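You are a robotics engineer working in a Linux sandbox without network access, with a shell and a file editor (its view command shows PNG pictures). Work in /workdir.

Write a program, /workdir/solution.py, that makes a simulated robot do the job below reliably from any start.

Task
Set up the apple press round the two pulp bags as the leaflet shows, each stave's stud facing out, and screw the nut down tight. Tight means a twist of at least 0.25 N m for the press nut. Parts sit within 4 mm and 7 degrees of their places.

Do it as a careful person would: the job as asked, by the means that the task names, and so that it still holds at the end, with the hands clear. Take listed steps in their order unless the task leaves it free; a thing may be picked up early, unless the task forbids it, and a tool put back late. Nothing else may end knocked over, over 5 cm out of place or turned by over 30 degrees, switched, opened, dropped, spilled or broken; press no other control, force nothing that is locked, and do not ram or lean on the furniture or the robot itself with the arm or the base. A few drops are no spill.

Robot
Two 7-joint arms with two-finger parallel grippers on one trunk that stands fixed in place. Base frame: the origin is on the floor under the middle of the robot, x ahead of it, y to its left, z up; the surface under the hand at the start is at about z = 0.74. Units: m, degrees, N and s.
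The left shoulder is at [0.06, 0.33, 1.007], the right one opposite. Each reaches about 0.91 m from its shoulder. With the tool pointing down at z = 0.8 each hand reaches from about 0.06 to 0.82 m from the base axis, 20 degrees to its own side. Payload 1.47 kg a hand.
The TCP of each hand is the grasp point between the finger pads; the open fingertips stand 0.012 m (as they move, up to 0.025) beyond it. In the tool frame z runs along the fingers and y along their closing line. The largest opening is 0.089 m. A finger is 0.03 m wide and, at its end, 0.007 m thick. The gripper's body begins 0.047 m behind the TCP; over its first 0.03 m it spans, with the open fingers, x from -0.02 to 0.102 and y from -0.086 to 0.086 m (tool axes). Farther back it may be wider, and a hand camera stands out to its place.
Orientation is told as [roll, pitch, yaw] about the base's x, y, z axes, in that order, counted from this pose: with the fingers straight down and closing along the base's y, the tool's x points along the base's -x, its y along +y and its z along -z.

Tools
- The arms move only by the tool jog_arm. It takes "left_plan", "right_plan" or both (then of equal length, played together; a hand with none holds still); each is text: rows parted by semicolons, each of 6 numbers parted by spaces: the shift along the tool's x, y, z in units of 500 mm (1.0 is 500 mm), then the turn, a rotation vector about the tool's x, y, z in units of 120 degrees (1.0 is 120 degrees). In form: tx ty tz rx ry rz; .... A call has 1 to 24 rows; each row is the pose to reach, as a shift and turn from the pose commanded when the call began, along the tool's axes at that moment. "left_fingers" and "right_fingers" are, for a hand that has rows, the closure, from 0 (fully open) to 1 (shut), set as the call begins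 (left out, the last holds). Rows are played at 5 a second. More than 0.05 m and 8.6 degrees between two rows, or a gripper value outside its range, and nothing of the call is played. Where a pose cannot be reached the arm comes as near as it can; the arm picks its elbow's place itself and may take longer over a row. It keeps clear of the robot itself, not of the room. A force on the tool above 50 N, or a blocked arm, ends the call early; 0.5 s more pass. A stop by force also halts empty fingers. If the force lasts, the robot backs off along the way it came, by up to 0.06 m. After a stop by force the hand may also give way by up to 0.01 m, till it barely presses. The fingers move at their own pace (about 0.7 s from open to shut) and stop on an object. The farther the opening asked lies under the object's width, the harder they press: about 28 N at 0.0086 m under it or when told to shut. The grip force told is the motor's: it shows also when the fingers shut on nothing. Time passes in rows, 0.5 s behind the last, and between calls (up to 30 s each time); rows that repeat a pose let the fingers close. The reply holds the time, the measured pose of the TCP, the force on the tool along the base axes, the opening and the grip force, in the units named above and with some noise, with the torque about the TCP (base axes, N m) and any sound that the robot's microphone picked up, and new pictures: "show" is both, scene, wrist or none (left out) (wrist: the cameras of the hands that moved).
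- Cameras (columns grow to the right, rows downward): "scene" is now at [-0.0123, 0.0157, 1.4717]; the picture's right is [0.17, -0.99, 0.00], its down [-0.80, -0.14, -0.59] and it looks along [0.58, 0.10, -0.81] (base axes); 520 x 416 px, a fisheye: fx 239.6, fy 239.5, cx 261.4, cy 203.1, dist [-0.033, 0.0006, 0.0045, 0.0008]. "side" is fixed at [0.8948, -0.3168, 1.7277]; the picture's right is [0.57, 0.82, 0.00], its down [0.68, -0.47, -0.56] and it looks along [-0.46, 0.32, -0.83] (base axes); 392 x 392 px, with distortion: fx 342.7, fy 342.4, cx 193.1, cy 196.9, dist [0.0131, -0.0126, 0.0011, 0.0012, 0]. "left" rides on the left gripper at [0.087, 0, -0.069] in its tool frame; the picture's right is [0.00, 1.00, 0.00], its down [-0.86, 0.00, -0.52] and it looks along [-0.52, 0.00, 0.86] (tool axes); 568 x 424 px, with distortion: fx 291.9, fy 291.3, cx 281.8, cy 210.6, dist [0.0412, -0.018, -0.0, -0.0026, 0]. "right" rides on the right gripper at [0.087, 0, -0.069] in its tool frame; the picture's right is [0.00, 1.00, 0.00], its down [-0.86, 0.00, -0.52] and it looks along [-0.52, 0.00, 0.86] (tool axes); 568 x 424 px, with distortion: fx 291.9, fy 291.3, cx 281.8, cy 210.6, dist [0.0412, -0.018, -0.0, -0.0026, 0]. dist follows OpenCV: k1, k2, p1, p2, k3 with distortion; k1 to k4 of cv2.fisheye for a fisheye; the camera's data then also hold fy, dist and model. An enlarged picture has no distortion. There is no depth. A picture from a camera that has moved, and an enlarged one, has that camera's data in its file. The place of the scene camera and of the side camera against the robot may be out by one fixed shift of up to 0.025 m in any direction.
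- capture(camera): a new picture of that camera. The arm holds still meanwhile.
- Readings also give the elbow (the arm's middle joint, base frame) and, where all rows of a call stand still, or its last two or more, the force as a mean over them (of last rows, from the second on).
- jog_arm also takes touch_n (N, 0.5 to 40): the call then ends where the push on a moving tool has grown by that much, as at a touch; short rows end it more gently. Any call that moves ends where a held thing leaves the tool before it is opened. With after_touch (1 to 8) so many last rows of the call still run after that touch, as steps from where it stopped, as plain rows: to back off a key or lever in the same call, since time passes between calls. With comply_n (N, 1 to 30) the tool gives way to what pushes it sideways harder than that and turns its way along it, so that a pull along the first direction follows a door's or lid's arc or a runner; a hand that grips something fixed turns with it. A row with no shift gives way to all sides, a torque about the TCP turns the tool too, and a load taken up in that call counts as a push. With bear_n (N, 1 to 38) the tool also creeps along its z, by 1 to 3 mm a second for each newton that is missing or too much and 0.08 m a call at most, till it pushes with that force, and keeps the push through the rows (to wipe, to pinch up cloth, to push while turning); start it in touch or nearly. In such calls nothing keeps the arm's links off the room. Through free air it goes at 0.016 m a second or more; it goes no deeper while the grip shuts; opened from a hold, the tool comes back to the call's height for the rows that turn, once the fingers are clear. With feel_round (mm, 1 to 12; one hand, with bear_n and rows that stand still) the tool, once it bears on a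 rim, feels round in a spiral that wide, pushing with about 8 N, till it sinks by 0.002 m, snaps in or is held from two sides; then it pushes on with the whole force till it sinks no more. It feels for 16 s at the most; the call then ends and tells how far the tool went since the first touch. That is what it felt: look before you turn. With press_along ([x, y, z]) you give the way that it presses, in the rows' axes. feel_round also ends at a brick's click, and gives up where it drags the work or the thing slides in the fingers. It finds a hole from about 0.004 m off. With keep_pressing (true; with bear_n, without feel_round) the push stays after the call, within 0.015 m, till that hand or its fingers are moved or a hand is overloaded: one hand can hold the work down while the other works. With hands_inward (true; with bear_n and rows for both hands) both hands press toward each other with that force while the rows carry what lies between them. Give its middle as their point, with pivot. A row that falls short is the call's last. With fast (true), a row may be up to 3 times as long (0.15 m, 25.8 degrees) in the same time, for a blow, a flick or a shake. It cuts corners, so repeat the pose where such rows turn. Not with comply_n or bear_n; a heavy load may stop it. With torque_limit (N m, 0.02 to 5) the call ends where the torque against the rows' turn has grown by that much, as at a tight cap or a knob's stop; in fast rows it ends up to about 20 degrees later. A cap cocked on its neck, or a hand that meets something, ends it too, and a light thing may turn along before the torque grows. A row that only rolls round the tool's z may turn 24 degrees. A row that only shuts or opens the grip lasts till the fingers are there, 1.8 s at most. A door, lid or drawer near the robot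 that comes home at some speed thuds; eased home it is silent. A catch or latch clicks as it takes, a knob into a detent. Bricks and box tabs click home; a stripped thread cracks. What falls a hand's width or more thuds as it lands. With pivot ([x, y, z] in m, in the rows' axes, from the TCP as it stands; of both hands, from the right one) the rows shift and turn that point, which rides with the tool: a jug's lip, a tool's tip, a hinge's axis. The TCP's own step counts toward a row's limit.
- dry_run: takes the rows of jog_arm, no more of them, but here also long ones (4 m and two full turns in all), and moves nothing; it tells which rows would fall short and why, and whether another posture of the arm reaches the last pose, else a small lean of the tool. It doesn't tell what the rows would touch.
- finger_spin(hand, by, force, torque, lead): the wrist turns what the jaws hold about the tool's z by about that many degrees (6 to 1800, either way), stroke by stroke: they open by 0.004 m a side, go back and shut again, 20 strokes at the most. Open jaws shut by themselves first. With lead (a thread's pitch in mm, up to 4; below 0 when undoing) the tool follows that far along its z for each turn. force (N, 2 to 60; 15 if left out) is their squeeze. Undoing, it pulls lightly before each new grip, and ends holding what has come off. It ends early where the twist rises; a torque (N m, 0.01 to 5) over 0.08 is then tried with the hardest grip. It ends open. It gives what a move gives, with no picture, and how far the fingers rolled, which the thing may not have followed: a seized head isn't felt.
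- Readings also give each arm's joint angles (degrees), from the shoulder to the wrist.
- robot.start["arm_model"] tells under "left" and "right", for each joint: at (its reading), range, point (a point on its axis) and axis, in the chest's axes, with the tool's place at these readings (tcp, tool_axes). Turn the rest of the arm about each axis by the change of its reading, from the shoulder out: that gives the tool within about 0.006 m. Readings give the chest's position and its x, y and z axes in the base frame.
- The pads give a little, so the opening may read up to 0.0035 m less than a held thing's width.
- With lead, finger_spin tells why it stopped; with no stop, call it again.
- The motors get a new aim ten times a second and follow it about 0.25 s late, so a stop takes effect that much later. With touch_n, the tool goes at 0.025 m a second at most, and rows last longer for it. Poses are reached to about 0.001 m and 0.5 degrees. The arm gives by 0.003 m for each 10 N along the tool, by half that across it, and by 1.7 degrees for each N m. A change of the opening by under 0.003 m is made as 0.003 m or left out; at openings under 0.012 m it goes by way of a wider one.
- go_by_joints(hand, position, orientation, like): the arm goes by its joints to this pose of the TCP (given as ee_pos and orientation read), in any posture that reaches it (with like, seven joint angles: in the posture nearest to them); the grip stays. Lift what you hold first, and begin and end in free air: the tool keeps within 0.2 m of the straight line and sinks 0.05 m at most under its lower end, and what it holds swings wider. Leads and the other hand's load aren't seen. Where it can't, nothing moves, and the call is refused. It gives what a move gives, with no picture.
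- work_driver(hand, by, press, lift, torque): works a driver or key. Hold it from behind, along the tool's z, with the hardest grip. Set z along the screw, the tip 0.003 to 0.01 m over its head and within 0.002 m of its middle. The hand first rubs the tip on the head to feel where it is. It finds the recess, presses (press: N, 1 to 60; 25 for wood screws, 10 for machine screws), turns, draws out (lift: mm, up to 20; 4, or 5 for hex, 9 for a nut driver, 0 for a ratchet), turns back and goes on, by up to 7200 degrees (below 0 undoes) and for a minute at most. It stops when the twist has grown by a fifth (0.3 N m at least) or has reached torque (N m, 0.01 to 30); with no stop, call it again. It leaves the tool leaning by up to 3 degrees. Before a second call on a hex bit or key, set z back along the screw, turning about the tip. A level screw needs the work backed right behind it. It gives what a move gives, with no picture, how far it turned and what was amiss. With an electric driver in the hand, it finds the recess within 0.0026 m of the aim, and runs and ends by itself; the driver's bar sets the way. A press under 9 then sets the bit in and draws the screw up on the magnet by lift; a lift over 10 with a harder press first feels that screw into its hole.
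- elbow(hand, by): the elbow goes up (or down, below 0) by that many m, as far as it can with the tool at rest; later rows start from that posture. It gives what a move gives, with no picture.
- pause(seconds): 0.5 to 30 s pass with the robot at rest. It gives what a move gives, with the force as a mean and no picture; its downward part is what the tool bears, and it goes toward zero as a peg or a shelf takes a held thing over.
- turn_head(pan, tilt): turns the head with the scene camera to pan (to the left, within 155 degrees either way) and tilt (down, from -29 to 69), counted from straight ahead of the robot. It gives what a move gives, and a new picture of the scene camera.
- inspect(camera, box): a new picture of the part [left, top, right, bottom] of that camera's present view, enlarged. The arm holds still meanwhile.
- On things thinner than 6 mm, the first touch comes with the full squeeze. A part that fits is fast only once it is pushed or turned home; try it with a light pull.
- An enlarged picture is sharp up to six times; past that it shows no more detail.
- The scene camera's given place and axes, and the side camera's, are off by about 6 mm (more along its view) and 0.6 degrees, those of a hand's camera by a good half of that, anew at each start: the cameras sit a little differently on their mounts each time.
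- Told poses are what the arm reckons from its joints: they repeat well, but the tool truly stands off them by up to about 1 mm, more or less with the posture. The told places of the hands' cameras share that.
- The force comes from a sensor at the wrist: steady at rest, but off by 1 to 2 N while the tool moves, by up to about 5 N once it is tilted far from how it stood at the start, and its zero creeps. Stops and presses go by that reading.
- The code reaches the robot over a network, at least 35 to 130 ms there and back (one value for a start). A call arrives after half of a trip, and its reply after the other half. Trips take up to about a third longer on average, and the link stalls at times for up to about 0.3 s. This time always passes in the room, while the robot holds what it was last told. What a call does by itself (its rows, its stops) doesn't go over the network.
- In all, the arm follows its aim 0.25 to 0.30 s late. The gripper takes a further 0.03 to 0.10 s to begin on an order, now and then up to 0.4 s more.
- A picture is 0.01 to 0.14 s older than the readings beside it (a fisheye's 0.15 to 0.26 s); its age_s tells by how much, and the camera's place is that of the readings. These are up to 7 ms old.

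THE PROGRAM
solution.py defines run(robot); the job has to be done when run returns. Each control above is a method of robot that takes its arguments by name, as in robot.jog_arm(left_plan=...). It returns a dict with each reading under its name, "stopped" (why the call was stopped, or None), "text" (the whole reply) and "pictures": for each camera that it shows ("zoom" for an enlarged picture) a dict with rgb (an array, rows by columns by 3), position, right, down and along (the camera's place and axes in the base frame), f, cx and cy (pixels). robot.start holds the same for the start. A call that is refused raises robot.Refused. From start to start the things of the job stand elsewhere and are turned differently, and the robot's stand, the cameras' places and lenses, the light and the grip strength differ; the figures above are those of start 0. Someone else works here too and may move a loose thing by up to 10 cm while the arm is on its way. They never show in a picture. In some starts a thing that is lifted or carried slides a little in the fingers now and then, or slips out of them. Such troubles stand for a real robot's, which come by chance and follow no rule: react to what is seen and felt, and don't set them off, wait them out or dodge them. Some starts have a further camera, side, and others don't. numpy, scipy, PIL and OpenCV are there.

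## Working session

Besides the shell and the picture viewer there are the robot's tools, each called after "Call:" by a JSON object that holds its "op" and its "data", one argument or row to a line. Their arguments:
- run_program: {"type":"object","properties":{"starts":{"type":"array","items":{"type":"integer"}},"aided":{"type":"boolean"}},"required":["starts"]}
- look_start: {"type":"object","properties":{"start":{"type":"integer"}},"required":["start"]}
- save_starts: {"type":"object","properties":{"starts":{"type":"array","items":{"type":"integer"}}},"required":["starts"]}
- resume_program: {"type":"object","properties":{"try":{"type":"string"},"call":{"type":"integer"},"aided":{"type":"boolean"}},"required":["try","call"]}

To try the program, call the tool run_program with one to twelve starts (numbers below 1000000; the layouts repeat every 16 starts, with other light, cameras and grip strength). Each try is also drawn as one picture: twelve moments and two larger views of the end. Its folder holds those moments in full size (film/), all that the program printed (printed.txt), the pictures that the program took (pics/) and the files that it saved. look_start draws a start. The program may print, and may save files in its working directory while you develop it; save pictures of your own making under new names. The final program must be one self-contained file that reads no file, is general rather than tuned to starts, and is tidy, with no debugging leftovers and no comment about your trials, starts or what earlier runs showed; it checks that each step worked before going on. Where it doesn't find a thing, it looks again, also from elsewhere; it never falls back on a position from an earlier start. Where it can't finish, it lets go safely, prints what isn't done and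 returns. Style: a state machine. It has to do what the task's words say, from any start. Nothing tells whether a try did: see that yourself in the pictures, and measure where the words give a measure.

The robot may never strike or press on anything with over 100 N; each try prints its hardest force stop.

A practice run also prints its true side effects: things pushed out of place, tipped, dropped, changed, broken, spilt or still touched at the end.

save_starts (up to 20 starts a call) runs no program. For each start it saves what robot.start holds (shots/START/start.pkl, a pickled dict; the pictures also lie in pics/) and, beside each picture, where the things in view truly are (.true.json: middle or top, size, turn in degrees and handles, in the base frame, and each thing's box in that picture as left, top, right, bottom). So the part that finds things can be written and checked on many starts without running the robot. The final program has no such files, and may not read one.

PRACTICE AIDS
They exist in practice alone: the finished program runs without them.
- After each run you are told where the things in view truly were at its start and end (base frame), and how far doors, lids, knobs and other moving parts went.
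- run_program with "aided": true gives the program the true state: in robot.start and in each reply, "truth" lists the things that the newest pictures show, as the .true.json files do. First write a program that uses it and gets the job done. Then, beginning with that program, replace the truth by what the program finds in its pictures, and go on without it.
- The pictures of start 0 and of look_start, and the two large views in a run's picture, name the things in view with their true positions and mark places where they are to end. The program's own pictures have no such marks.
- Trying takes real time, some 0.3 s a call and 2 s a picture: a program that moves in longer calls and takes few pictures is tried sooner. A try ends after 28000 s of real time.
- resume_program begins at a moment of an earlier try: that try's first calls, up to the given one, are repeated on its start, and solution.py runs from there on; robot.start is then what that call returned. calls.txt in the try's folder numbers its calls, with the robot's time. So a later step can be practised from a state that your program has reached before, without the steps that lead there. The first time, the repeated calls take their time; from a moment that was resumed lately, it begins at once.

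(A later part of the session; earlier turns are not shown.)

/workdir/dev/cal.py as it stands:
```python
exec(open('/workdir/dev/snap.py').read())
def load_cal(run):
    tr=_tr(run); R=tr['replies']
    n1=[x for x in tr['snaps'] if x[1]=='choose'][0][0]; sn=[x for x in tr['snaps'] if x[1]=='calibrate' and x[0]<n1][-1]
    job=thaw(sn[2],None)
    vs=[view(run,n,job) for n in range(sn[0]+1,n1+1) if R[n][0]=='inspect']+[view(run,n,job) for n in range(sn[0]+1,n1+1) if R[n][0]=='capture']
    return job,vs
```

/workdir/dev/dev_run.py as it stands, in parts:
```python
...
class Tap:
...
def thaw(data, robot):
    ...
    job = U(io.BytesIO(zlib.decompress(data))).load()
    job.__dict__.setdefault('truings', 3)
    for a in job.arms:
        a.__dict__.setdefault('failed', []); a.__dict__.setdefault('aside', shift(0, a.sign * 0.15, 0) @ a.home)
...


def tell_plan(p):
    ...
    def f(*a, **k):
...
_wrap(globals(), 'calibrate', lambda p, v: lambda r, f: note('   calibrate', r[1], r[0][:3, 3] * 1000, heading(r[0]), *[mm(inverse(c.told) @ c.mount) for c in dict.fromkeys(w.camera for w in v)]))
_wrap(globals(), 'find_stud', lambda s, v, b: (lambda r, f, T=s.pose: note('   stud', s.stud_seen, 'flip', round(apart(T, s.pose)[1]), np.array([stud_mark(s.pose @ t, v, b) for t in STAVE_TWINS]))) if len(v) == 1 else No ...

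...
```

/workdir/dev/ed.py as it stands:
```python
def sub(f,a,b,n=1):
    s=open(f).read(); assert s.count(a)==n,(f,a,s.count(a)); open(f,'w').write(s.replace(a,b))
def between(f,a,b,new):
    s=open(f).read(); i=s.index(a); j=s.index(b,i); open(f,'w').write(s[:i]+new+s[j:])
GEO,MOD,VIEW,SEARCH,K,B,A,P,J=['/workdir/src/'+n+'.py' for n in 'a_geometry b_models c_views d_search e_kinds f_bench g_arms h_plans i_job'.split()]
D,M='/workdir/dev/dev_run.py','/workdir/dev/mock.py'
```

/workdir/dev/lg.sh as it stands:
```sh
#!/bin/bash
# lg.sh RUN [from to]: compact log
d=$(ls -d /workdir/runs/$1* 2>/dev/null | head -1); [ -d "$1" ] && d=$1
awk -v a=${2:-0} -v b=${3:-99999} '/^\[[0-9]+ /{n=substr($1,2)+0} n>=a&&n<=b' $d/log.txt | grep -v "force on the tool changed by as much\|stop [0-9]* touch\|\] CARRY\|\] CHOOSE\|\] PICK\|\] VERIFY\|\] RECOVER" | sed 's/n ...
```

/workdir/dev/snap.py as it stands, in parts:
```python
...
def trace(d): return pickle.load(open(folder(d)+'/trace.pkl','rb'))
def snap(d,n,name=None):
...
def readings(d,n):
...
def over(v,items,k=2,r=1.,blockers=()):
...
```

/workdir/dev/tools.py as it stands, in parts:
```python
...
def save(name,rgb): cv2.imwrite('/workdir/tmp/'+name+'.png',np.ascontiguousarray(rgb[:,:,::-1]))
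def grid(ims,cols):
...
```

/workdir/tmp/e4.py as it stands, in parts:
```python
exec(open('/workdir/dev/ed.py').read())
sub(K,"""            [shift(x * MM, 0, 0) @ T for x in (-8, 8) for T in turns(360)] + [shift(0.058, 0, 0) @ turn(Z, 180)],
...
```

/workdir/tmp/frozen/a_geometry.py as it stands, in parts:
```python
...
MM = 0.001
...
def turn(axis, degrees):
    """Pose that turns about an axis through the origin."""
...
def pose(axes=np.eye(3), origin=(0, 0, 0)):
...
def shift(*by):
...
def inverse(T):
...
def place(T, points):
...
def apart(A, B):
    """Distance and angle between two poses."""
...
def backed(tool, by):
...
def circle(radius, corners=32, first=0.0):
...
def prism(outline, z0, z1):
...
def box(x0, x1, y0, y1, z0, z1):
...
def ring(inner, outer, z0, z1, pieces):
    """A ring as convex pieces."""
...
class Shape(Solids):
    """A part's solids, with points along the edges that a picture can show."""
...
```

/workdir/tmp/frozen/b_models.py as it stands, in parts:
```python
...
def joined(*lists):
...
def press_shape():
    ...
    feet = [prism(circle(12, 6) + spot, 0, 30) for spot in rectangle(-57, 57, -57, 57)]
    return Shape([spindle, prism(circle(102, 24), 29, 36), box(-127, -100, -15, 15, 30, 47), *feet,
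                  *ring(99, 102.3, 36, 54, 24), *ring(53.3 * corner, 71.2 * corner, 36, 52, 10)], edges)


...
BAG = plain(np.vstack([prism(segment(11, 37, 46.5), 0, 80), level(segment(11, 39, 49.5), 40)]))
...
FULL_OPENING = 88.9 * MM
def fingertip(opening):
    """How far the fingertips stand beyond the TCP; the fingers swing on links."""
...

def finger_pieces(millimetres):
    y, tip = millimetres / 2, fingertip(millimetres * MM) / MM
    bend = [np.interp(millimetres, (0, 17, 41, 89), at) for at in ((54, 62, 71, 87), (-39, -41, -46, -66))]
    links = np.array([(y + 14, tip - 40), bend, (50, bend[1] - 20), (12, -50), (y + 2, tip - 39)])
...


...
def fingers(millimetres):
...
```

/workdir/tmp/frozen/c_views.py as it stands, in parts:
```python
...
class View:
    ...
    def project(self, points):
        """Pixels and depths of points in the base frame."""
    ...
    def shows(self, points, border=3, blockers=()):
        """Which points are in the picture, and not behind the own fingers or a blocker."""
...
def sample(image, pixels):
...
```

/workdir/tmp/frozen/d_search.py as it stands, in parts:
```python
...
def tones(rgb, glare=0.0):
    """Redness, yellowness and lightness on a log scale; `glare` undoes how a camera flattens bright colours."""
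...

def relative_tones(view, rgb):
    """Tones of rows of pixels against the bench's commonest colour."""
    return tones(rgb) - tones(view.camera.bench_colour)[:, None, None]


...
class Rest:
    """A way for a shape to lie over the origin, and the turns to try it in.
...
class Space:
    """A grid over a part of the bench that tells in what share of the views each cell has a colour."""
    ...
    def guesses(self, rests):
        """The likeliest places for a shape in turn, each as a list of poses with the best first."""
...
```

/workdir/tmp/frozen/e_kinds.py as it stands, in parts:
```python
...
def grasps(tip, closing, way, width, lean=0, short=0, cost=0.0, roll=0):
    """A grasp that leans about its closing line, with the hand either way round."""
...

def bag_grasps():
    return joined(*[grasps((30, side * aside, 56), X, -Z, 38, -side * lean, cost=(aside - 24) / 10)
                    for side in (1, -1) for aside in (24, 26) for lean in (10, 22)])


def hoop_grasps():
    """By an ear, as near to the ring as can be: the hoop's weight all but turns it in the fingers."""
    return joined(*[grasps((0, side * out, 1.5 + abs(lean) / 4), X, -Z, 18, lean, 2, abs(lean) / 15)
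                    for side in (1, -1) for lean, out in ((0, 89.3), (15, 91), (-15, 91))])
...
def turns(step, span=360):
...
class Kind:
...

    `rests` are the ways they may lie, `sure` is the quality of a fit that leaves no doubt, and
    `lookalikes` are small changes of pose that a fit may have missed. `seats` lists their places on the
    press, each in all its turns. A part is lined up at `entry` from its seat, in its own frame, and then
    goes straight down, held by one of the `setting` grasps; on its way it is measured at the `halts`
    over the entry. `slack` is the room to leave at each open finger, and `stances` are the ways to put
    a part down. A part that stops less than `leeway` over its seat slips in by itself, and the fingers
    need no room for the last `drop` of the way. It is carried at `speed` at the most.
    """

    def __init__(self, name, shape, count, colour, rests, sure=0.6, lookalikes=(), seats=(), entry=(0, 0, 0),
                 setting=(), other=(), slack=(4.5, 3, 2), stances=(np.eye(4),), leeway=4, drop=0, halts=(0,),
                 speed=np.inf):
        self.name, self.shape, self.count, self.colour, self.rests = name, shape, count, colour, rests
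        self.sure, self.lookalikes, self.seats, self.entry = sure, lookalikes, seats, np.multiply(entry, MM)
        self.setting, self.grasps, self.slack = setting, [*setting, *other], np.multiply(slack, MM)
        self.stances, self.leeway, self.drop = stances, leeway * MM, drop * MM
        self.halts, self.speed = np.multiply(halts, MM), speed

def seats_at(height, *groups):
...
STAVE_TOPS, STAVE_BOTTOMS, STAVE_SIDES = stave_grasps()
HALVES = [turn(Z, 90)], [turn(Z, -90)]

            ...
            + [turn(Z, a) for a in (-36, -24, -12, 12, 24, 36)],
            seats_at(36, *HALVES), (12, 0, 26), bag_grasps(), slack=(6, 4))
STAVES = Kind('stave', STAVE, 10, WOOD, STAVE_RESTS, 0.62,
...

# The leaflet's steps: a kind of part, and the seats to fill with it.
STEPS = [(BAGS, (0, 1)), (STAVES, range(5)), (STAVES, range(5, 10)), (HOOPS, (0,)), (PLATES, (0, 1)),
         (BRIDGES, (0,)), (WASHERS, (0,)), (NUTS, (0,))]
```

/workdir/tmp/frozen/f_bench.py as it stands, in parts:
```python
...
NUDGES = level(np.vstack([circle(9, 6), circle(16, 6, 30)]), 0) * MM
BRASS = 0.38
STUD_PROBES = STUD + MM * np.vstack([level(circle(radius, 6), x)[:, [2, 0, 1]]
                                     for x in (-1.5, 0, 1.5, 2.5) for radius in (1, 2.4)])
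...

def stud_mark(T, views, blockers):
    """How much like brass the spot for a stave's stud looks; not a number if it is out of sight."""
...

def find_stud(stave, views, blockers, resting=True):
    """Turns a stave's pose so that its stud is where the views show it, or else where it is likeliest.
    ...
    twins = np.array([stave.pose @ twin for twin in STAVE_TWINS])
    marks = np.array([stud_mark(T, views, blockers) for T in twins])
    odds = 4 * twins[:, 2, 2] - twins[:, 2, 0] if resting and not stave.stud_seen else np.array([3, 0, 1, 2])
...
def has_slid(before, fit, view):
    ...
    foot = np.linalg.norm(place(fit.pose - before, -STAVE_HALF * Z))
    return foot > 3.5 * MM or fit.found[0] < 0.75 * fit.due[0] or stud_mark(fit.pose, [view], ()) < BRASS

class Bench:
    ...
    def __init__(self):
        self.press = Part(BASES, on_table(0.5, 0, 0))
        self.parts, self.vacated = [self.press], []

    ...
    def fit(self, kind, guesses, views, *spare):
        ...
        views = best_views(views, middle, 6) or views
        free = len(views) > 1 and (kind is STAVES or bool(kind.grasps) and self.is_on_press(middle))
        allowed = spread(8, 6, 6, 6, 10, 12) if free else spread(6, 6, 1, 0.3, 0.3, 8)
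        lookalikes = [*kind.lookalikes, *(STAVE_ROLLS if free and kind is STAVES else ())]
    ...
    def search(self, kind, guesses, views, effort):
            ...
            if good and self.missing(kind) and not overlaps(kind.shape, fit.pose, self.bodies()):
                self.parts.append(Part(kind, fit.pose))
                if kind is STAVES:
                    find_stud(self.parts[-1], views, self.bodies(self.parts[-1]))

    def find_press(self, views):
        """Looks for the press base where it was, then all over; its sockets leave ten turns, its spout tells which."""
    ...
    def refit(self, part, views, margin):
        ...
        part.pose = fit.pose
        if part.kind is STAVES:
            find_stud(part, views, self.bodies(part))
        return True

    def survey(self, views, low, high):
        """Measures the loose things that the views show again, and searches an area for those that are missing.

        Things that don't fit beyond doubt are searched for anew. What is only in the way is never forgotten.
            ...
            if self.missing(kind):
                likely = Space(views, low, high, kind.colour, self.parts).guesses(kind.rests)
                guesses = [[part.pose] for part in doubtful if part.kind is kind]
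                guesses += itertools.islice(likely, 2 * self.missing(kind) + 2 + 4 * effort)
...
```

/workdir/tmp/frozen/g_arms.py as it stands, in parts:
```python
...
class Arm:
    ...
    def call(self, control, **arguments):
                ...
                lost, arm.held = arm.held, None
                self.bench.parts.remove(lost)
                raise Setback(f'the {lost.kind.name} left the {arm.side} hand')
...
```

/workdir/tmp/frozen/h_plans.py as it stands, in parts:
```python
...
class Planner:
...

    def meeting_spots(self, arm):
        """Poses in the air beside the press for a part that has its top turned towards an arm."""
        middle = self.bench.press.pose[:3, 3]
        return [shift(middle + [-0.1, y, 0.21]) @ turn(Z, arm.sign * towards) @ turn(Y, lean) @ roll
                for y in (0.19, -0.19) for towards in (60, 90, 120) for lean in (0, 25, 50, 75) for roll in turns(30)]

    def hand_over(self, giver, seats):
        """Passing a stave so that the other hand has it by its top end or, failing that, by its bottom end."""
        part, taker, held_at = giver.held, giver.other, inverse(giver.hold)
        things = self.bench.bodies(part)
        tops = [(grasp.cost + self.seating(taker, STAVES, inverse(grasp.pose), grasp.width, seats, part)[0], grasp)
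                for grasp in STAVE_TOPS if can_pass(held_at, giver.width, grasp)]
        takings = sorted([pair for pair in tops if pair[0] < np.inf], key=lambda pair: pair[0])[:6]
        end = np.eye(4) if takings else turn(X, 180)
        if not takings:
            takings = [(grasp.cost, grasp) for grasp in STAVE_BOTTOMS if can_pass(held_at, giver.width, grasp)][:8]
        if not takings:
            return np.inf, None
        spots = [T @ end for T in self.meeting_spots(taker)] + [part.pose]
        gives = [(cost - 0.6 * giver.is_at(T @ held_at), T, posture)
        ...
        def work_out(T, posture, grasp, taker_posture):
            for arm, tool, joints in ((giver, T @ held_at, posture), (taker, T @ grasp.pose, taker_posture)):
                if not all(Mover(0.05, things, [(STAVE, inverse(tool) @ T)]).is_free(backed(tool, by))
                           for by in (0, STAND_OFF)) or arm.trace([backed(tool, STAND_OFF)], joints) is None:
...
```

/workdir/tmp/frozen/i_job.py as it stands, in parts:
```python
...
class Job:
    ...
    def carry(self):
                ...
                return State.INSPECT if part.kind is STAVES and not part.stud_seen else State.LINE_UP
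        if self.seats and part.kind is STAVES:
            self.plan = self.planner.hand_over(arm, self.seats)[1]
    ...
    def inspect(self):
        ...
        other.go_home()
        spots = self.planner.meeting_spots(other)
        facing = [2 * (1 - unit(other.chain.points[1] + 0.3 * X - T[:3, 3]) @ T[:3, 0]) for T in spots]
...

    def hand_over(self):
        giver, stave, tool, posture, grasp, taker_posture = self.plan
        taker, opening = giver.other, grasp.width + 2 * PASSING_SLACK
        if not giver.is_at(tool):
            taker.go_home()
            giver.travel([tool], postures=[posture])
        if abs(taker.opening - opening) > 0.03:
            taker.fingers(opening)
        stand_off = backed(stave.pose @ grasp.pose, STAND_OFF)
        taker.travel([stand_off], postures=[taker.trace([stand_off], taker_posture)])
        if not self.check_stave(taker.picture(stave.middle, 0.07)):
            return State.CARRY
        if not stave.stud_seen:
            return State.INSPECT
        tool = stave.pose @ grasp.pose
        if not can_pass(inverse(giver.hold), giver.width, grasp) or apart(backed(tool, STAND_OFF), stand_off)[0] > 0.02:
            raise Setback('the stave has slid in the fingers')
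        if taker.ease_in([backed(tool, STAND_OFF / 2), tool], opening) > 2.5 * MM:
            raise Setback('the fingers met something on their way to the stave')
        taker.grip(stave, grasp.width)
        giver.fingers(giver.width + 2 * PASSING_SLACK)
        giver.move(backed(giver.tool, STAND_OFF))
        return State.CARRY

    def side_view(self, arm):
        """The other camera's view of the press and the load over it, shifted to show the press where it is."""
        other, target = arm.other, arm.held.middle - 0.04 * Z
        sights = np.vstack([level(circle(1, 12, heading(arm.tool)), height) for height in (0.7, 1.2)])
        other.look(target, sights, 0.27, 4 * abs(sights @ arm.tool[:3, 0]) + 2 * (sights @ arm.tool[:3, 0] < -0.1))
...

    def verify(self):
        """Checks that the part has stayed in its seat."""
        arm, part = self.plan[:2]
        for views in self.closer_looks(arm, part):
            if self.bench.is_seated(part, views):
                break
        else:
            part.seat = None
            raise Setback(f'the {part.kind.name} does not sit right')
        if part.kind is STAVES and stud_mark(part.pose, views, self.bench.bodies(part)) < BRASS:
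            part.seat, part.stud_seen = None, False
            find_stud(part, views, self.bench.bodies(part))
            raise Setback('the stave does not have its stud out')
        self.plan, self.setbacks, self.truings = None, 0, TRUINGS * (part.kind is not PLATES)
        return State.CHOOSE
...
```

```bash
cd /workdir && cp -r src tmp/src_048 && python3 - <<'E'
exec(open('dev/ed.py').read())
sub(MOD,"""    return Shape([spindle, prism(circle(102, 24), 29, 36), box(-127, -100, -15, 15, 30, 47), *feet,
                  *ring(99, 102.3, 36, 54, 24), *ring(53.3 * corner, 71.2 * corner, 36, 52, 10)], edges)""",
"""    sockets = ring(53.3 * corner, 56.7 * corner, 36, 52, 10) + ring(67.4 * corner, 71.2 * corner, 36, 52, 10)
    return Shape([spindle, prism(circle(102, 24), 29, 36), box(-127, -100, -15, 15, 30, 47), *feet, *sockets,
                  *ring(99, 102.3, 36, 54, 24)], edges)""")
sub(SEARCH,'''def relative_tones(view, rgb):
    """Tones of rows of pixels against the bench's commonest colour."""
    return tones(rgb) - tones(view.camera.bench_colour)[:, None, None]''',
'''def relative_tones(view, rgb, glare=0.0):
    """Tones of rows of pixels against the bench's commonest colour."""
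    return tones(rgb, glare) - tones(view.camera.bench_colour, glare)[:, None, None]''')
sub(B,"BRASS = 0.38\n","BRASS, WASHED_OUT = 0.38, 230\n")
between(B,"def stud_mark(","def find_stud(",'''def stud_marks(T, views, blockers):
    """How much like brass the spot for a stave's stud looks, in the views that show it and not in a glare."""
    points, marks = place(T, STUD_PROBES), []
    for view in views:
        rgb = sample(view.smooth, view.project(points)[0][None])
        rgb = rgb[:, view.shows(points, 3, [*blockers, (BOARD, T)]) & (rgb[0, :, 1] < WASHED_OUT)]
        if rgb.shape[1] >= 12:
            red, yellow, _ = relative_tones(view, rgb, 0.2)
            marks.append(np.percentile(yellow - 1.2 * red, 60))
    return marks


def lacks_stud(T, views, blockers=()):
    """Whether the spot for a stave's stud is in sight, and no view shows brass there."""
    return max(stud_marks(T, views, blockers), default=BRASS) < BRASS


''')
sub(B,"marks = np.array([stud_mark(T, views, blockers) for T in twins])","marks = np.array([np.median(stud_marks(T, views, blockers) or np.nan) for T in twins])")
sub(B,"stud_mark(fit.pose, [view], ()) < BRASS","lacks_stud(fit.pose, [view])")
between(J,"    def verify(self):","        self.plan, self.setbacks, self.truings = None, 0",'''    def verify(self):
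        """Checks that the part has stayed in its seat; a stave also for its stud, unless that was just inspected."""
        arm, part = self.plan[:2]
        for views in self.closer_looks(arm, part):
            is_seated = self.bench.is_seated(part, views)
            unproven = part.kind is STAVES and part is not self.doubted
            if is_seated and not (unproven and lacks_stud(part.pose, views, self.bench.bodies(part))):
                break
        else:
            part.seat, part.stud_seen, self.doubted = None, False, part
            raise Setback(f'the {part.kind.name} does not sit right')
''')
sub(D,"np.array([stud_mark(s.pose @ t, v, b) for t in STAVE_TWINS])","np.array([np.median(stud_marks(s.pose @ t, v, b) or np.nan) for t in STAVE_TWINS])")
E
cat dev/lib.py | head -30; python3 tmp/t15.py
```

```text
import glob, sys, pickle, json, time
sys.path.insert(0,'/workdir/dev')
for f in sorted(glob.glob(__import__('os').environ.get('SRC','/workdir/src')+'/[a-y]_*.py')): exec(compile(open(f).read(),f,'exec'))
from tools import save, grid, load
R0=np.diag([-1.,1,-1])
def tool_of(r,side): return pose(Rotation.from_euler('xyz',r[side+'_orientation'],degrees=True).as_matrix()@R0,r[side+'_ee_pos'])
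NOM=pose(np.array([[0,1,0],[-0.8556,0,-0.5176],[-0.5176,0,0.8556]]).T,[0.087,0,-0.069])
def told_of(p): return pose(Rotation.from_matrix(np.column_stack([p['right'],p['down'],p['along']])).as_matrix(),p['position'])
def load_rec(s):
    rec=pickle.load(open(glob.glob(f'/workdir/runs/00[67]_start{s}/rec.pkl')[0],'rb'))
    cams={}; vs=[]
    for r in rec:
        T=told_of(r['pic'])@inverse(NOM)
        if r['side'] not in cams: cams[r['side']]=Camera(r['pic'],T)
        v=View(r['pic'],cams[r['side']],T,0.0889); v.side=r['side']; v.tag=r['tag']; vs.append(v)
    return cams,vs
def truth(s):
    th={}
    for f in glob.glob(f'/workdir/shots/{s%16}/pics/*.true.json'):
        for t in json.load(open(f))['things']: th[(t['name'],tuple(t['centre']))]=t
    return list(th.values())
def draw(im,view,shape,T,col=(0,255,255),scale=1,blockers=(),r=1.0):
    ok=visible_edges(shape,T,view,blockers)
    for p in view.project(place(T,shape.points[ok]))[0]:
        p=(p+.5)*scale-.5
        cv2.circle(im,(int(p[0]*16),int(p[1]*16)),int(16*r),col,-1,cv2.LINE_AA,4)
    return im
def load_cal(s):
    cal=pickle.load(open('/workdir/tmp/cal.pkl','rb'))
    cams,vs=load_rec(s)
[('stave', array([473., -71., 833.]), [[-0.95, 0.3, 0.0], [-0.3, -0.95, -0.0], [-0.0, -0.0, 1.0]])]
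left 0.3 0.3910838548754434 (True, True)
left 0.84 0.3910838548754434 (True, True)
left 0.38 0.10328348459355285 (True, True)
left 0.82 0.10328348459355285 (True, True)
left 0.27 1.037517404227147 (True, True)
left 0.86 1.037517404227147 (True, True)
left 0.6 0.15293608897600386 (True, True)
left 0.88 0.15293608897600386 (True, True)
left 0.39 0.23260526033973727 (True, False)
left 1.2 0.23260526033973727 (True, False)
left 0.36 0.12782606282611209 (True, False)
left 1.17 0.12782606282611209 (True, False)
right 0.59 0.3910838548754434 (True, True)
right 0.36 0.3910838548754434 (True, True)
right 0.65 0.10328348459355285 (True, True)
right 0.37 0.10328348459355285 (True, True)
right 0.54 1.037517404227147 (True, True)
right 0.35 1.037517404227147 (True, True)
right 0.72 0.15293608897600386 (True, True)
right 0.4 0.15293608897600386 (True, True)
right 0.32 0.23260526033973727 (True, True)
right 0.58 0.23260526033973727 (True, True)
right 0.32 0.4312961012909655 (True, True)
right 0.67 0.4312961012909655 (True, True)
right 0.32 0.12782606282611209 (True, True)
right 0.52 0.12782606282611209 (True, True)
right 0.35 0.17238011053872726 (True, True)
right 0.78 0.17238011053872726 (True, True)
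[np.float64(-0.3), np.float64(-0.3), np.float64(-0.3), np.float64(-0.3), np.float64(1.2), np.float64(4.4), np.float64(6.7), np.float64(6.7), np.float64(6.7), np.float64(6.7), np.float64(6.7), np.float64(6.7), np.float64(6.7), np.float64(6.7), np.float64(6.7)]
```

```bash
cd /workdir && W=170 bash dev/lg.sh 048_start401 30 75 | head -50; python3 dev/calls.py 048_start401 46 60; python3 dev/pics.py 048_start401 55-59 cols=3
```

```text
[45 t=63,61] LOOK Pick l bag at [412 180 783] tip [30 28 80] z [0.17 0.01 -0.98] o0.05 way 2
 refit bag True q 0.684 c 0.852 n 53.0 [-0.4 -1.8 0.6 0. -0. -0.1]
 ease [0.8 -0.5 -0.1 -0.3 -0.1 -0.1] [-0.1 -0.2 -0.1]
 grip 37.5 [0. -0.4 0.2] [-0.1 0.3 -0.2]
 stop 51 stopped in row 6 (left hand): the held thing left the tool; the commanded pose is now the measured one
 SETBACK the bag left the left hand
[52 t=104,61] SURVEY 
 refit nut False q 0.635 c 0.538 n 208.0 [0.9 -0.2 -0.1 0. 0. 0.6]
 found press:1 leafl:1 rack:2 bag:1 tray:1 bridg:1 hoop:1 washe:1 nut:1 half :2 stave:10 MISSING bag
[59 t=112,71] SURVEY 
 found press:1 leafl:1 rack:2 bag:1 tray:1 bridg:1 hoop:1 washe:1 nut:1 half :2 stave:10 MISSING bag
46 jog_a l t 94.2 rows 1 {'left_fingers': 0.44} [ 335.4  381.3 1077.5] [   9.7   21.1 -175.9] F [-0.2 -0.2 -0.3] M [ 0.03 -0.04  0.01] w 0.0499 
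47 go_by l t 96.0 rows 1  [383.1 177.8 882.4] [  -0.5   10.1 -178.7] F [-0.5 -0.4 -0.1] M [ 0.04 -0.06  0.  ] w 0.0499 
48 inspect left
49 jog_a l t 100.1 rows 15 {'touch_n': 6} [386.3 178.6 823.6] [   0.1    9.9 -178.6] F [-0.1 -0.2 -0.1] M [ 0.03 -0.02  0.  ] w 0.0499 
50 jog_a l t 101.7 rows 1 {'left_fingers': 1.0} [386.4 178.4 824. ] [   0.1   10.  -178.6] F [ 0.  -0.4  0.2] M [ 0.03 -0.04 -0.01] w 0.0375 
51 jog_a l t 103.4 rows 10  [386.1 178.3 934.9] [   0.2   10.  -178.6] F [-0.3  0.   0.1] M [ 0.   -0.05 -0.01] w 0.0 stopped in row 6 (left hand): the held thing left the tool; 
52 pause r t 104.5 rows 1 {'seconds': 0.5} [ 335.4 -586.  1078.4] [-10.   20.8 176. ] F [-0.1  0.2  0. ] M [-0.03 -0.02 -0.03] w 0.0888 
53 jog_a l t 105.9 rows 1 {'left_fingers': 0.0} [386.2 178.2 935. ] [   0.2    9.9 -178.6] F [-0.4 -0.3 -0.3] M [ 0.05 -0.07 -0.01] w 0.0888 
54 go_by l t 107.9 rows 1  [ 301.9  177.5 1001. ] [  12.8   35.9 -144.8] F [-0.2 -0.3 -0.2] M [ 0.05 -0.05  0.  ] w 0.0888 
55 capture left
56 go_by l t 109.8 rows 1  [ 420.4  133.2 1024. ] [-11.3  12.4 174.8] F [-0.3 -0.2 -0.3] M [ 0.03 -0.06 -0.01] w 0.0888 
57 capture left
58 go_by l t 111.5 rows 1  [ 419.5  273.6 1023.5] [  18.9   12.  -172.3] F [-0.3 -0.3 -0.4] M [ 0.03 -0.06  0.01] w 0.0888 
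59 capture left
60 go_by l t 123.0 rows 1  [467.1 -29.6 972.3] [  24.3   29.7 -170. ] F [-0.4 -0.3 -0.1] M [ 0.03 -0.06  0.03] w 0.0888 
```

View /workdir/tmp/a.png

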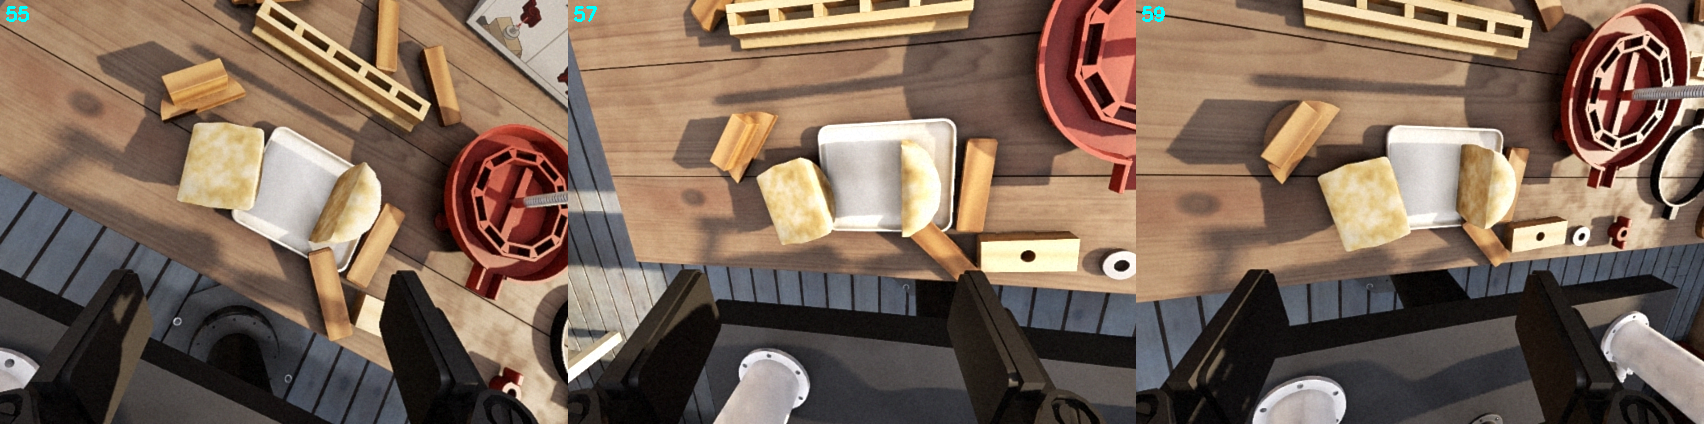

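```bash
cd /workdir && python3 - <<'E'
exec(open('dev/ed.py').read())
# models: an opening beyond the full one is the full one
sub(MOD,"""def finger_pieces(millimetres):
    y, tip""","""def finger_pieces(millimetres):
    millimetres = min(millimetres, FULL_OPENING / MM)
    y, tip""")
# kinds
sub(K,'''def bag_grasps():
    return joined(*[grasps((30, side * aside, 56), X, -Z, 38, -side * lean, cost=(aside - 24) / 10)
                    for side in (1, -1) for aside in (24, 26) for lean in (10, 22)])
''','''def bag_grasps():
    """From the top, as a bag is set in; and by top and bottom, for a bag that has tipped over."""
    setting = joined(*[grasps((30, side * aside, 56), X, -Z, 38, -side * lean, cost=(aside - 24) / 10)
                       for side in (1, -1) for aside in (24, 26) for lean in (10, 22)])
    lying = joined(*[grasps((x, side * 23, 40), Z, face * X, 80, lean, 6)
                     for x, face in ((40, 1), (17, -1)) for side in (1, -1) for lean in (0, 20, -20)])
    return setting, lying
''')
sub(K,'''    `rests` are the ways they may lie, `sure` is the quality of a fit that leaves no doubt, and
    `lookalikes` are small changes of pose that a fit may have missed. `seats` lists their places on the
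    press, each in all its turns. A part is lined up at `entry` from its seat, in its own frame, and then
    goes straight down, held by one of the `setting` grasps; on its way it is measured at the `halts`
    over the entry. `slack` is the room to leave at each open finger, and `stances` are the ways to put
    a part down. A part that stops less than `leeway` over its seat slips in by itself, and the fingers
    need no room for the last `drop` of the way. It is carried at `speed` at the most.
    """
''','''    `rests` are the ways they may lie, and `tipped` more such ways after a fall. `sure` is the quality of a
    fit that leaves no doubt, and `lookalikes` are small changes of pose that a fit may have missed. `seats`
    lists their places on the press, each in all its turns. A part is lined up at `entry` from its seat, in
    its own frame, and then goes straight down, held by one of the `setting` grasps; on its way it is measured
    at the `halts` over the entry. `slack` is the room to leave at each open finger, and `stances` are the ways
    to put a part down. A part that stops less than `leeway` over its seat slips in by itself, and the fingers
    need no room for the last `drop` of the way. It is carried at `speed` at the most.
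    """
''')
sub(K,"""                 speed=np.inf):
        self.name, self.shape, self.count, self.colour, self.rests = name, shape, count, colour, rests
""","""                 speed=np.inf, tipped=()):
        self.name, self.shape, self.count, self.colour, self.rests = name, shape, count, colour, rests
""")
sub(K,"self.halts, self.speed = np.multiply(halts, MM), speed","self.halts, self.speed, self.tipped = np.multiply(halts, MM), speed, tipped")
sub(K,"seats_at(36, *HALVES), (12, 0, 26), bag_grasps(), slack=(6, 4))","seats_at(36, *HALVES), (12, 0, 26), *bag_grasps(), slack=(6, 4),\n            tipped=[Rest(BAG, 180, 8, turn(Y, a), 2 * MM) for a in (90, -90)])")
sub(K,"HALVES = [turn","BAG_TWINS = [np.eye(4), shift(0, 0, 80 * MM) @ turn(X, 180)]\nHALVES = [turn")
sub(K,"\n\n# The leaflet's steps:","\n\n# The kinds that go from hand to hand, each with the grasps to take it by if no setting grasp is free.\nPASSED = {STAVES: STAVE_BOTTOMS, BAGS: []}\n\n# The leaflet's steps:")
# bench
sub(B,"self.parts, self.vacated = [self.press], []","self.parts, self.vacated, self.dropped = [self.press], [], np.eye(4)")
sub(B,"""        free = len(views) > 1 and (kind is STAVES or bool(kind.grasps) and self.is_on_press(middle))
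""","""        is_open = kind is STAVES or bool(kind.grasps) and (self.is_on_press(middle) or guesses[0][2, 2] < 0.7)
        free = is_open and len(views) > 1
""")
sub(B,"""                self.parts.append(Part(kind, fit.pose))
                if kind is STAVES:
                    find_stud(self.parts[-1], views, self.bodies(self.parts[-1]))
""","""                self.add(Part(kind, fit.pose), views)
""")
sub(B,"""    def find_press(self, views):""",'''    def add(self, part, views):
        """Takes in a new-found part. A bag's ends look alike; it is taken to have tipped the shorter way."""
        if part.kind is STAVES:
            find_stud(part, views, self.bodies())
        if part.kind is BAGS:
            twins = [part.pose @ twin for twin in BAG_TWINS]
            part.pose = max(twins, key=lambda T: 2 * T[2, 2] + T[:3, 1] @ self.dropped[:3, 1])
        self.parts.append(part)

    def drop(self, part):
        self.parts.remove(part)
        self.dropped = part.pose

    def find_press(self, views):''')
sub(B,"""                likely = Space(views, low, high, kind.colour, self.parts).guesses(kind.rests)
""","""                rests = [*kind.rests, *(kind.tipped if effort else ())]
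                likely = Space(views, low, high, kind.colour, self.parts).guesses(rests)
""")
sub(A,"self.bench.parts.remove(lost)","self.bench.drop(lost)")
# planner
sub(P,"""            if part.kind is STAVES:
                for taking in STAVE_TOPS:
                    if can_pass(grasp.pose, grasp.width, taking) and seating_cost(arm.other, taking) < np.inf:
                        return 1.2
                if any(can_pass(grasp.pose, grasp.width, taking) for taking in STAVE_BOTTOMS):
                    return 3
""","""            if part.kind in PASSED:
                for taking in part.kind.setting:
                    if can_pass(grasp.pose, grasp.width, taking) and seating_cost(arm.other, taking) < np.inf:
                        return 1.2
                if any(can_pass(grasp.pose, grasp.width, taking) for taking in PASSED[part.kind]):
                    return 3
""")
sub(P,'''    def meeting_spots(self, arm):
        """Poses in the air beside the press for a part that has its top turned towards an arm."""
        middle = self.bench.press.pose[:3, 3]
        return [shift(middle + [-0.1, y, 0.21]) @ turn(Z, arm.sign * towards) @ turn(Y, lean) @ roll
''','''    def meeting_spots(self, arm, part):
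        """Poses in the air beside the press for a part that has its top turned towards an arm."""
        middle, centred = self.bench.press.pose[:3, 3], shift(-part.shape.middle * (part.kind is BAGS))
        return [shift(middle + [-0.1, y, 0.21]) @ turn(Z, arm.sign * towards) @ turn(Y, lean) @ roll @ centred
''')
sub(P,'''        """Passing a stave so that the other hand has it by its top end or, failing that, by its bottom end."""
        part, taker, held_at = giver.held, giver.other, inverse(giver.hold)
        things = self.bench.bodies(part)
        tops = [(grasp.cost + self.seating(taker, STAVES, inverse(grasp.pose), grasp.width, seats, part)[0], grasp)
                for grasp in STAVE_TOPS if can_pass(held_at, giver.width, grasp)]
''','''        """Passing a part so that the other hand has it by its top end or, failing that, by its bottom end."""
        part, taker, held_at = giver.held, giver.other, inverse(giver.hold)
        kind, things = part.kind, self.bench.bodies(part)
        tops = [(grasp.cost + self.seating(taker, kind, inverse(grasp.pose), grasp.width, seats, part)[0], grasp)
                for grasp in kind.setting if can_pass(held_at, giver.width, grasp)]
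''')
sub(P,"for grasp in STAVE_BOTTOMS if can_pass(held_at","for grasp in PASSED[kind] if can_pass(held_at")
sub(P,"self.meeting_spots(taker)]","self.meeting_spots(taker, part)]")
sub(P,"[(STAVE, inverse(tool) @ T)]","[(part.shape, inverse(tool) @ T)]")
# job
sub(J,"if self.seats and part.kind is STAVES:","if self.seats and part.kind in PASSED:")
sub(J,"self.planner.meeting_spots(other)","self.planner.meeting_spots(other, stave)")
between(J,"    def hand_over(self):","    def side_view(",'''    def hand_over(self):
        giver, part, tool, posture, grasp, taker_posture = self.plan
        taker, opening = giver.other, grasp.width + 2 * PASSING_SLACK
        if not giver.is_at(tool):
            taker.go_home()
            giver.travel([tool], postures=[posture])
        if abs(taker.opening - opening) > 0.03:
            taker.fingers(opening)
        stand_off = backed(part.pose @ grasp.pose, STAND_OFF)
        taker.travel([stand_off], postures=[taker.trace([stand_off], taker_posture)])
        view = taker.picture(part.middle, max(part.shape.radius + 0.01, 0.07))
        if part.kind is not STAVES:
            giver.measure_load(view)
        elif not self.check_stave(view):
            return State.CARRY
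        elif not part.stud_seen:
            return State.INSPECT
        tool = part.pose @ grasp.pose
        if not can_pass(inverse(giver.hold), giver.width, grasp) or apart(backed(tool, STAND_OFF), stand_off)[0] > 0.02:
            raise Setback(f'the {part.kind.name} has slid in the fingers')
        if taker.ease_in([backed(tool, STAND_OFF / 2), tool], opening) > 2.5 * MM:
            raise Setback(f'the fingers met something on their way to the {part.kind.name}')
        taker.grip(part, grasp.width)
        giver.fingers(giver.width + 2 * PASSING_SLACK)
        giver.move(backed(giver.tool, STAND_OFF))
        return State.CARRY

''')
sub(D,"    job.__dict__.setdefault('truings', 3)\n","    job.__dict__.setdefault('truings', 3); job.bench.__dict__.setdefault('dropped', np.eye(4))\n")
E
cat > tmp/t18.py <<'E'
exec(open('/workdir/dev/snap.py').read())
run='048_start401'; job=snap(run,52,'survey'); b=job.bench
held=snap(run,48,'pick').plan.part.pose; b.dropped=held
vs=[view(run,n,job) for n in (55,57,59)]
t=time.time(); job.search(vs,job.unsure_spot,0.24); print(time.time()-t)
for p in b.of(BAGS): print((p.middle*1000).round(),p.pose[:3,:3].round(2).tolist())
print(held[:3,:3].round(2).tolist())
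for p in b.of(BAGS): f=b.fit(BAGS,[p.pose],vs,p); print(f.quality,f.cover)
save('/workdir/tmp/a.png',grid([over(v,[p.body for p in b.of(BAGS)],2)[100:600,250:850] for v in vs],3))
for a in job.arms: a.read(readings(run,59))
t=time.time(); c,pl=job.planner.pick([p for p in b.of(BAGS) if p.pose[2,2]<.7],[0,1]); print(c,tell_plan(pl),time.time()-t)
for g in BAGS.grasps[16::2]: print((place(g.pose,[0,0,fingertip(g.width)])*1000).round(),g.pose[:3,2],''.join(str(int(can_pass(g.pose,g.width,t))) for t in BAGS.setting))
E
python3 tmp/t18.py
```

```text
   refit nut False q 0.635 c 0.538 n 208.0 [ 0.9 -0.2 -0.1  0.   0.   0.6]
   found press:1 leafl:1 rack:2 bag:2 tray:1 bridg:1 hoop:1 washe:1 nut:1 half :2 stave:10 
3.504826068878174
[414.  96. 783.] [[0.02, 1.0, -0.0], [-1.0, 0.02, 0.0], [0.0, 0.0, 1.0]]
[389. 243. 766.] [[-0.03, -0.94, -0.34], [-0.29, -0.31, 0.9], [-0.96, 0.12, -0.27]]
[[-0.02, -1.0, 0.0], [1.0, -0.02, -0.0], [0.0, 0.0, 1.0]]
0.8084349431788789 0.6427454948425293
0.7865925809805976 0.9468486309051514
1.3245448416337298 Pick l bag at [389 243 766] tip [ 23 -23  40] z [-0.03 -0.29 -0.96] opening 0.092 way 3 1.3969416618347168
[40. 23. 40.] [1. 0. 0.] 0000000011111111
[40. 23. 40.] [0.94 0.34 0.  ] 0000000000000000
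[40. 23. 40.] [ 0.94 -0.34  0.  ] 0000000011111111
[ 40. -23.  40.] [1. 0. 0.] 1111111100000000
[ 40. -23.  40.] [0.94 0.34 0.  ] 1111111100000000
[ 40. -23.  40.] [ 0.94 -0.34  0.  ] 0000000000000000
[17. 23. 40.] [-1.  0.  0.] 0000000011111111
[17. 23. 40.] [-0.94 -0.34  0.  ] 0000000011111111
[17. 23. 40.] [-0.94  0.34  0.  ] 0000000000000000
[ 17. -23.  40.] [-1.  0.  0.] 1111111100000000
[ 17. -23.  40.] [-0.94 -0.34  0.  ] 0000000000000000
[ 17. -23.  40.] [-0.94  0.34  0.  ] 1111111100000000
```

View /workdir/tmp/a.png

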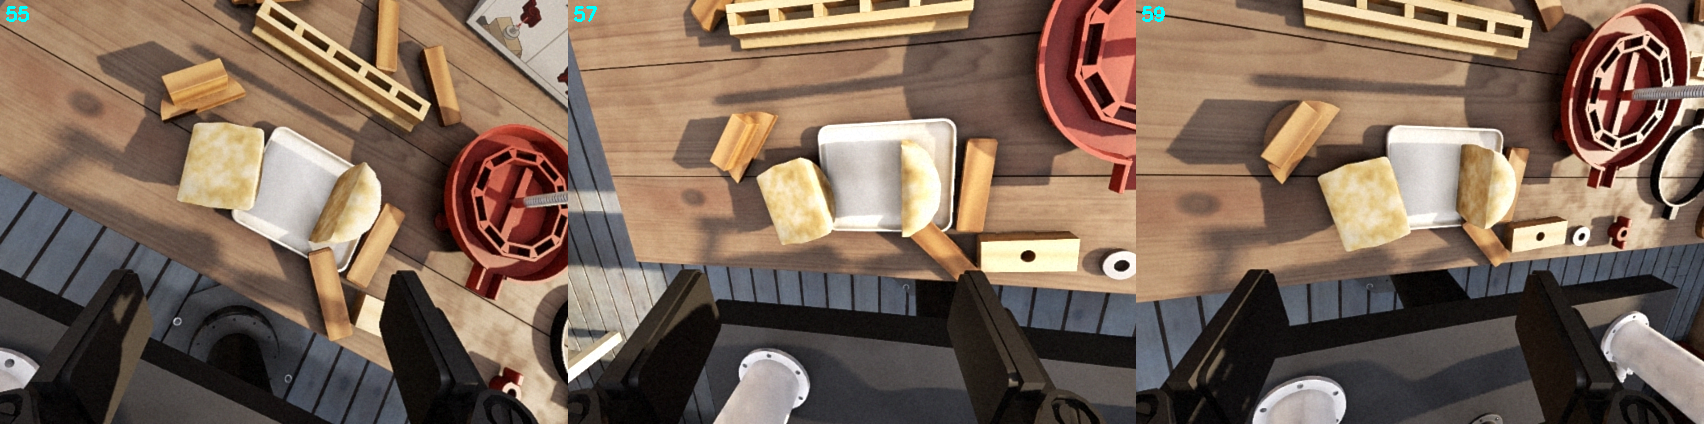

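```bash
cd /workdir && grep -n "def save" -A4 dev/tools.py; grep -n "def grid" -A3 dev/tools.py; python3 - <<'E'
exec(open('dev/ed.py').read())
sub(B,"2 * T[2, 2] + T[:3, 1]","2 * round(T[2, 2]) + T[:3, 1]")
E
ls -la tmp/*.png | tail -5; ls -la /workdir/*.png /workdir/tmp/a.png* 2>/dev/null
```

```text
37:def save(name,rgb): cv2.imwrite('/workdir/tmp/'+name+'.png',np.ascontiguousarray(rgb[:,:,::-1]))
38-def grid(ims,cols):
39-    h=max(i.shape[0] for i in ims); w=max(i.shape[1] for i in ims)
40-    M=np.zeros(((len(ims)+cols-1)//cols*h,cols*w,3),np.uint8)
41-    for k,i in enumerate(ims): M[k//cols*h:k//cols*h+i.shape[0],k%cols*w:k%cols*w+i.shape[1]]=i
38:def grid(ims,cols):
39-    h=max(i.shape[0] for i in ims); w=max(i.shape[1] for i in ims)
40-    M=np.zeros(((len(ims)+cols-1)//cols*h,cols*w,3),np.uint8)
41-    for k,i in enumerate(ims): M[k//cols*h:k//cols*h+i.shape[0],k%cols*w:k%cols*w+i.shape[1]]=i
-rw-r--r-- 1 agent agent 1233530 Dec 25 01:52 tmp/c.png
-rw-r--r-- 1 agent agent  961554 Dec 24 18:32 tmp/d.png
-rw-r--r-- 1 agent agent 1044547 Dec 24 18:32 tmp/e.png
-rw-r--r-- 1 agent agent  968295 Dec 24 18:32 tmp/f.png
-rw-r--r-- 1 agent agent  984462 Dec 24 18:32 tmp/g.png
-rw-r--r-- 1 agent agent 1269508 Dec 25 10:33 /workdir/tmp/a.png
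```

```bash
cd /workdir && sed -i "s#save('/workdir/tmp/a.png'#save('a'#" tmp/t18.py && python3 tmp/t18.py | head -8
```

```text
   refit nut False q 0.635 c 0.538 n 208.0 [ 0.9 -0.2 -0.1  0.   0.   0.6]
   found press:1 leafl:1 rack:2 bag:2 tray:1 bridg:1 hoop:1 washe:1 nut:1 half :2 stave:10 
3.3934803009033203
[414.  96. 783.] [[0.02, 1.0, -0.0], [-1.0, 0.02, 0.0], [0.0, 0.0, 1.0]]
[389. 243. 766.] [[-0.03, -0.94, -0.34], [-0.29, -0.31, 0.9], [-0.96, 0.12, -0.27]]
[[-0.02, -1.0, 0.0], [1.0, -0.02, -0.0], [0.0, 0.0, 1.0]]
0.8084349431788789 0.6427454948425293
0.7865925809805976 0.9468486309051514
```

View /workdir/tmp/a.png

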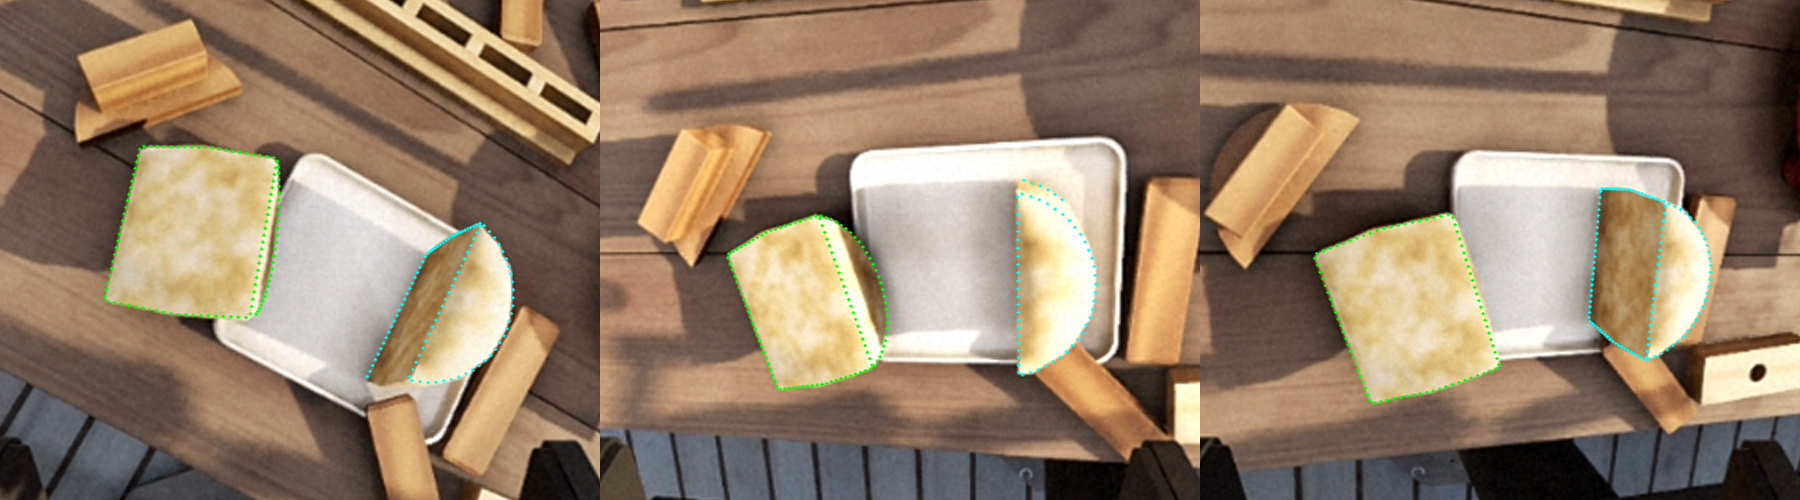

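```bash
cd /workdir && python3 - <<'E'
exec(open('dev/ed.py').read())
sub(K,"""    lying = joined(*[grasps((x, side * 23, 40), Z, face * X, 80, lean, 6)
                     for x, face in ((40, 1), (17, -1)) for side in (1, -1) for lean in (0, 20, -20)])""",
"""    lying = joined(*[grasps((x + face * lean / 10, side * 23, 40), Z, face * X, 80, -side * face * lean, 6)
                     for x, face in ((40, 1), (14, -1)) for side in (1, -1) for lean in (0, 20)])""".replace("x + face * lean / 10","x - face * lean / 5"))
sub(K,"tipped=[Rest(BAG, 180, 8, turn(Y, a), 2 * MM) for a in (90, -90)])","tipped=[Rest(BAG, 180 if abs(a) == 90 else 360, 10, turn(Y, a), 2 * MM) for a in (-90, -48, -24, 18, 90)])")
sub(B,"guesses[0][2, 2] < 0.7","guesses[0][2, 2] < 0.99")
E
cat dev/bench.py; cat tmp/surveys.txt | tr '\n' ' '; ls tmp/*.out tmp/bench* 2>/dev/null | head -40
```

```text
"""bench.py RUN...: detection on recorded first surveys (recalibrated, cached)"""
exec(open('/workdir/dev/cal.py').read())
NM={'pulp bag':'bag','press hoop':'hoop','bridge block':'bridge'}
def load_survey(run,fresh=False):
    job,vs=load_cal(run); tr=_tr(run); R=tr['replies']
    cams=[a.camera for a in job.arms]; f=f'/workdir/tmp/cal_{run}.pkl'
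    if fresh or not os.path.exists(f):
        press,q=calibrate(job.bench.press.pose,vs)
        pickle.dump((press,q,[c.mount for c in cams]),open(f,'wb'))
    press,q,mounts=pickle.load(open(f,'rb'))
    for c,m in zip(cams,mounts): c.mount=m
    wide=[v for v in vs if abs(v.f-v.camera.f)<1]
    for c in cams: c.learn_colours([v for v in wide if v.camera is c])
    st=int(run.split('start')[1])
    return press,wide,truth(st)
def detect(run):
    press,wide,th=load_survey(run)
    b=Bench(); b.press.pose=press; mid=b.press.pose[:3,3]+.03*X; t0=time.process_time()
    b.survey(wide,mid[:2]-[.38,.7],mid[:2]+[.38,.7])
    return b,wide,th,time.process_time()-t0
if __name__=='__main__':
    def note(*a): pass
    for run in sys.argv[1:]:
        b,wide,th,cpu=detect(run); out=[]
        for k in KINDS[1:]:
            if b.missing(k): out.append(f'MISSING {k.name} {b.missing(k)}')
        qs=[]
        for p in b.parts[1:]:
            f=Fit(p.shape,p.pose,best_views(wide,p.middle,6),spread(1,1,1,.5,.5,.5),(1.5,1),b.bodies(p)); c=coverage(p.shape,p.pose,p.kind.colour,best_views(wide,p.middle,6),b.bodies(p))
            ts=[t for t in th if NM.get(t['name'],t['name'])==p.kind.name]
            if ts:
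                d=min(np.linalg.norm(np.array(t['centre'])-p.middle) for t in ts)
                if d>.008: out.append(f'OFF {p.kind.name} {(p.middle*1000).round()} {d*1000:.0f}')
            if f.quality<.7 or c<.5: qs.append(f'{p.kind.name[:4]} {f.quality*100:.0f}/{c*100:.0f}')
        print(run[:3],run[9:],f'{cpu:.0f}s',*out,'|',*qs,flush=True)
        pickle.dump([(p.kind.name,p.pose) for p in b.parts],open(f'/workdir/tmp/found_{run}.pkl','wb'))
030_start1 030_start2 032_start100 032_start101 032_start102 032_start103 032_start104 032_start105 032_start106 032_start107 032_start108 032_start109 032_start110 032_start111 033_start208 033_start210 033_start211 033_start212 033_start214 033_start215 034_start209 034_start216 034_start217 034_start218 034_start219 034_start220 034_start221 034_start223 034_start226 034_start230 037_start213 037_start222 037_start224 037_start225 037_start227 037_start228 037_start232 037_start233 037_start238 037_start239 038_start300 038_start301 038_start302 038_start303 038_start304 038_start305 038_start306 038_start307 038_start308 038_start309 041_start310 041_start311 041_start312 041_start313 041_start314 041_start315 041_start316 041_start317 041_start318 041_start319 047_start401 047_start402 047_start410 047_start414 047_start415 047_start423 047_start431 047_start439 047_start443 047_start446 047_start470 047_start492 tmp/benchall.out
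tmp/benchall.out
tmp/benchall_new1.out
tmp/benchall_new1.out
tmp/m1.out
tmp/m17.out
tmp/m18.out
tmp/m19.out
tmp/m2.out
tmp/m20.out
tmp/m21.out
tmp/m22.out
tmp/m23.out
tmp/m24.out
tmp/m25.out
tmp/m26.out
tmp/m27.out
tmp/m28.out
tmp/m29.out
tmp/m30.out
tmp/m31.out
tmp/stress.out
```

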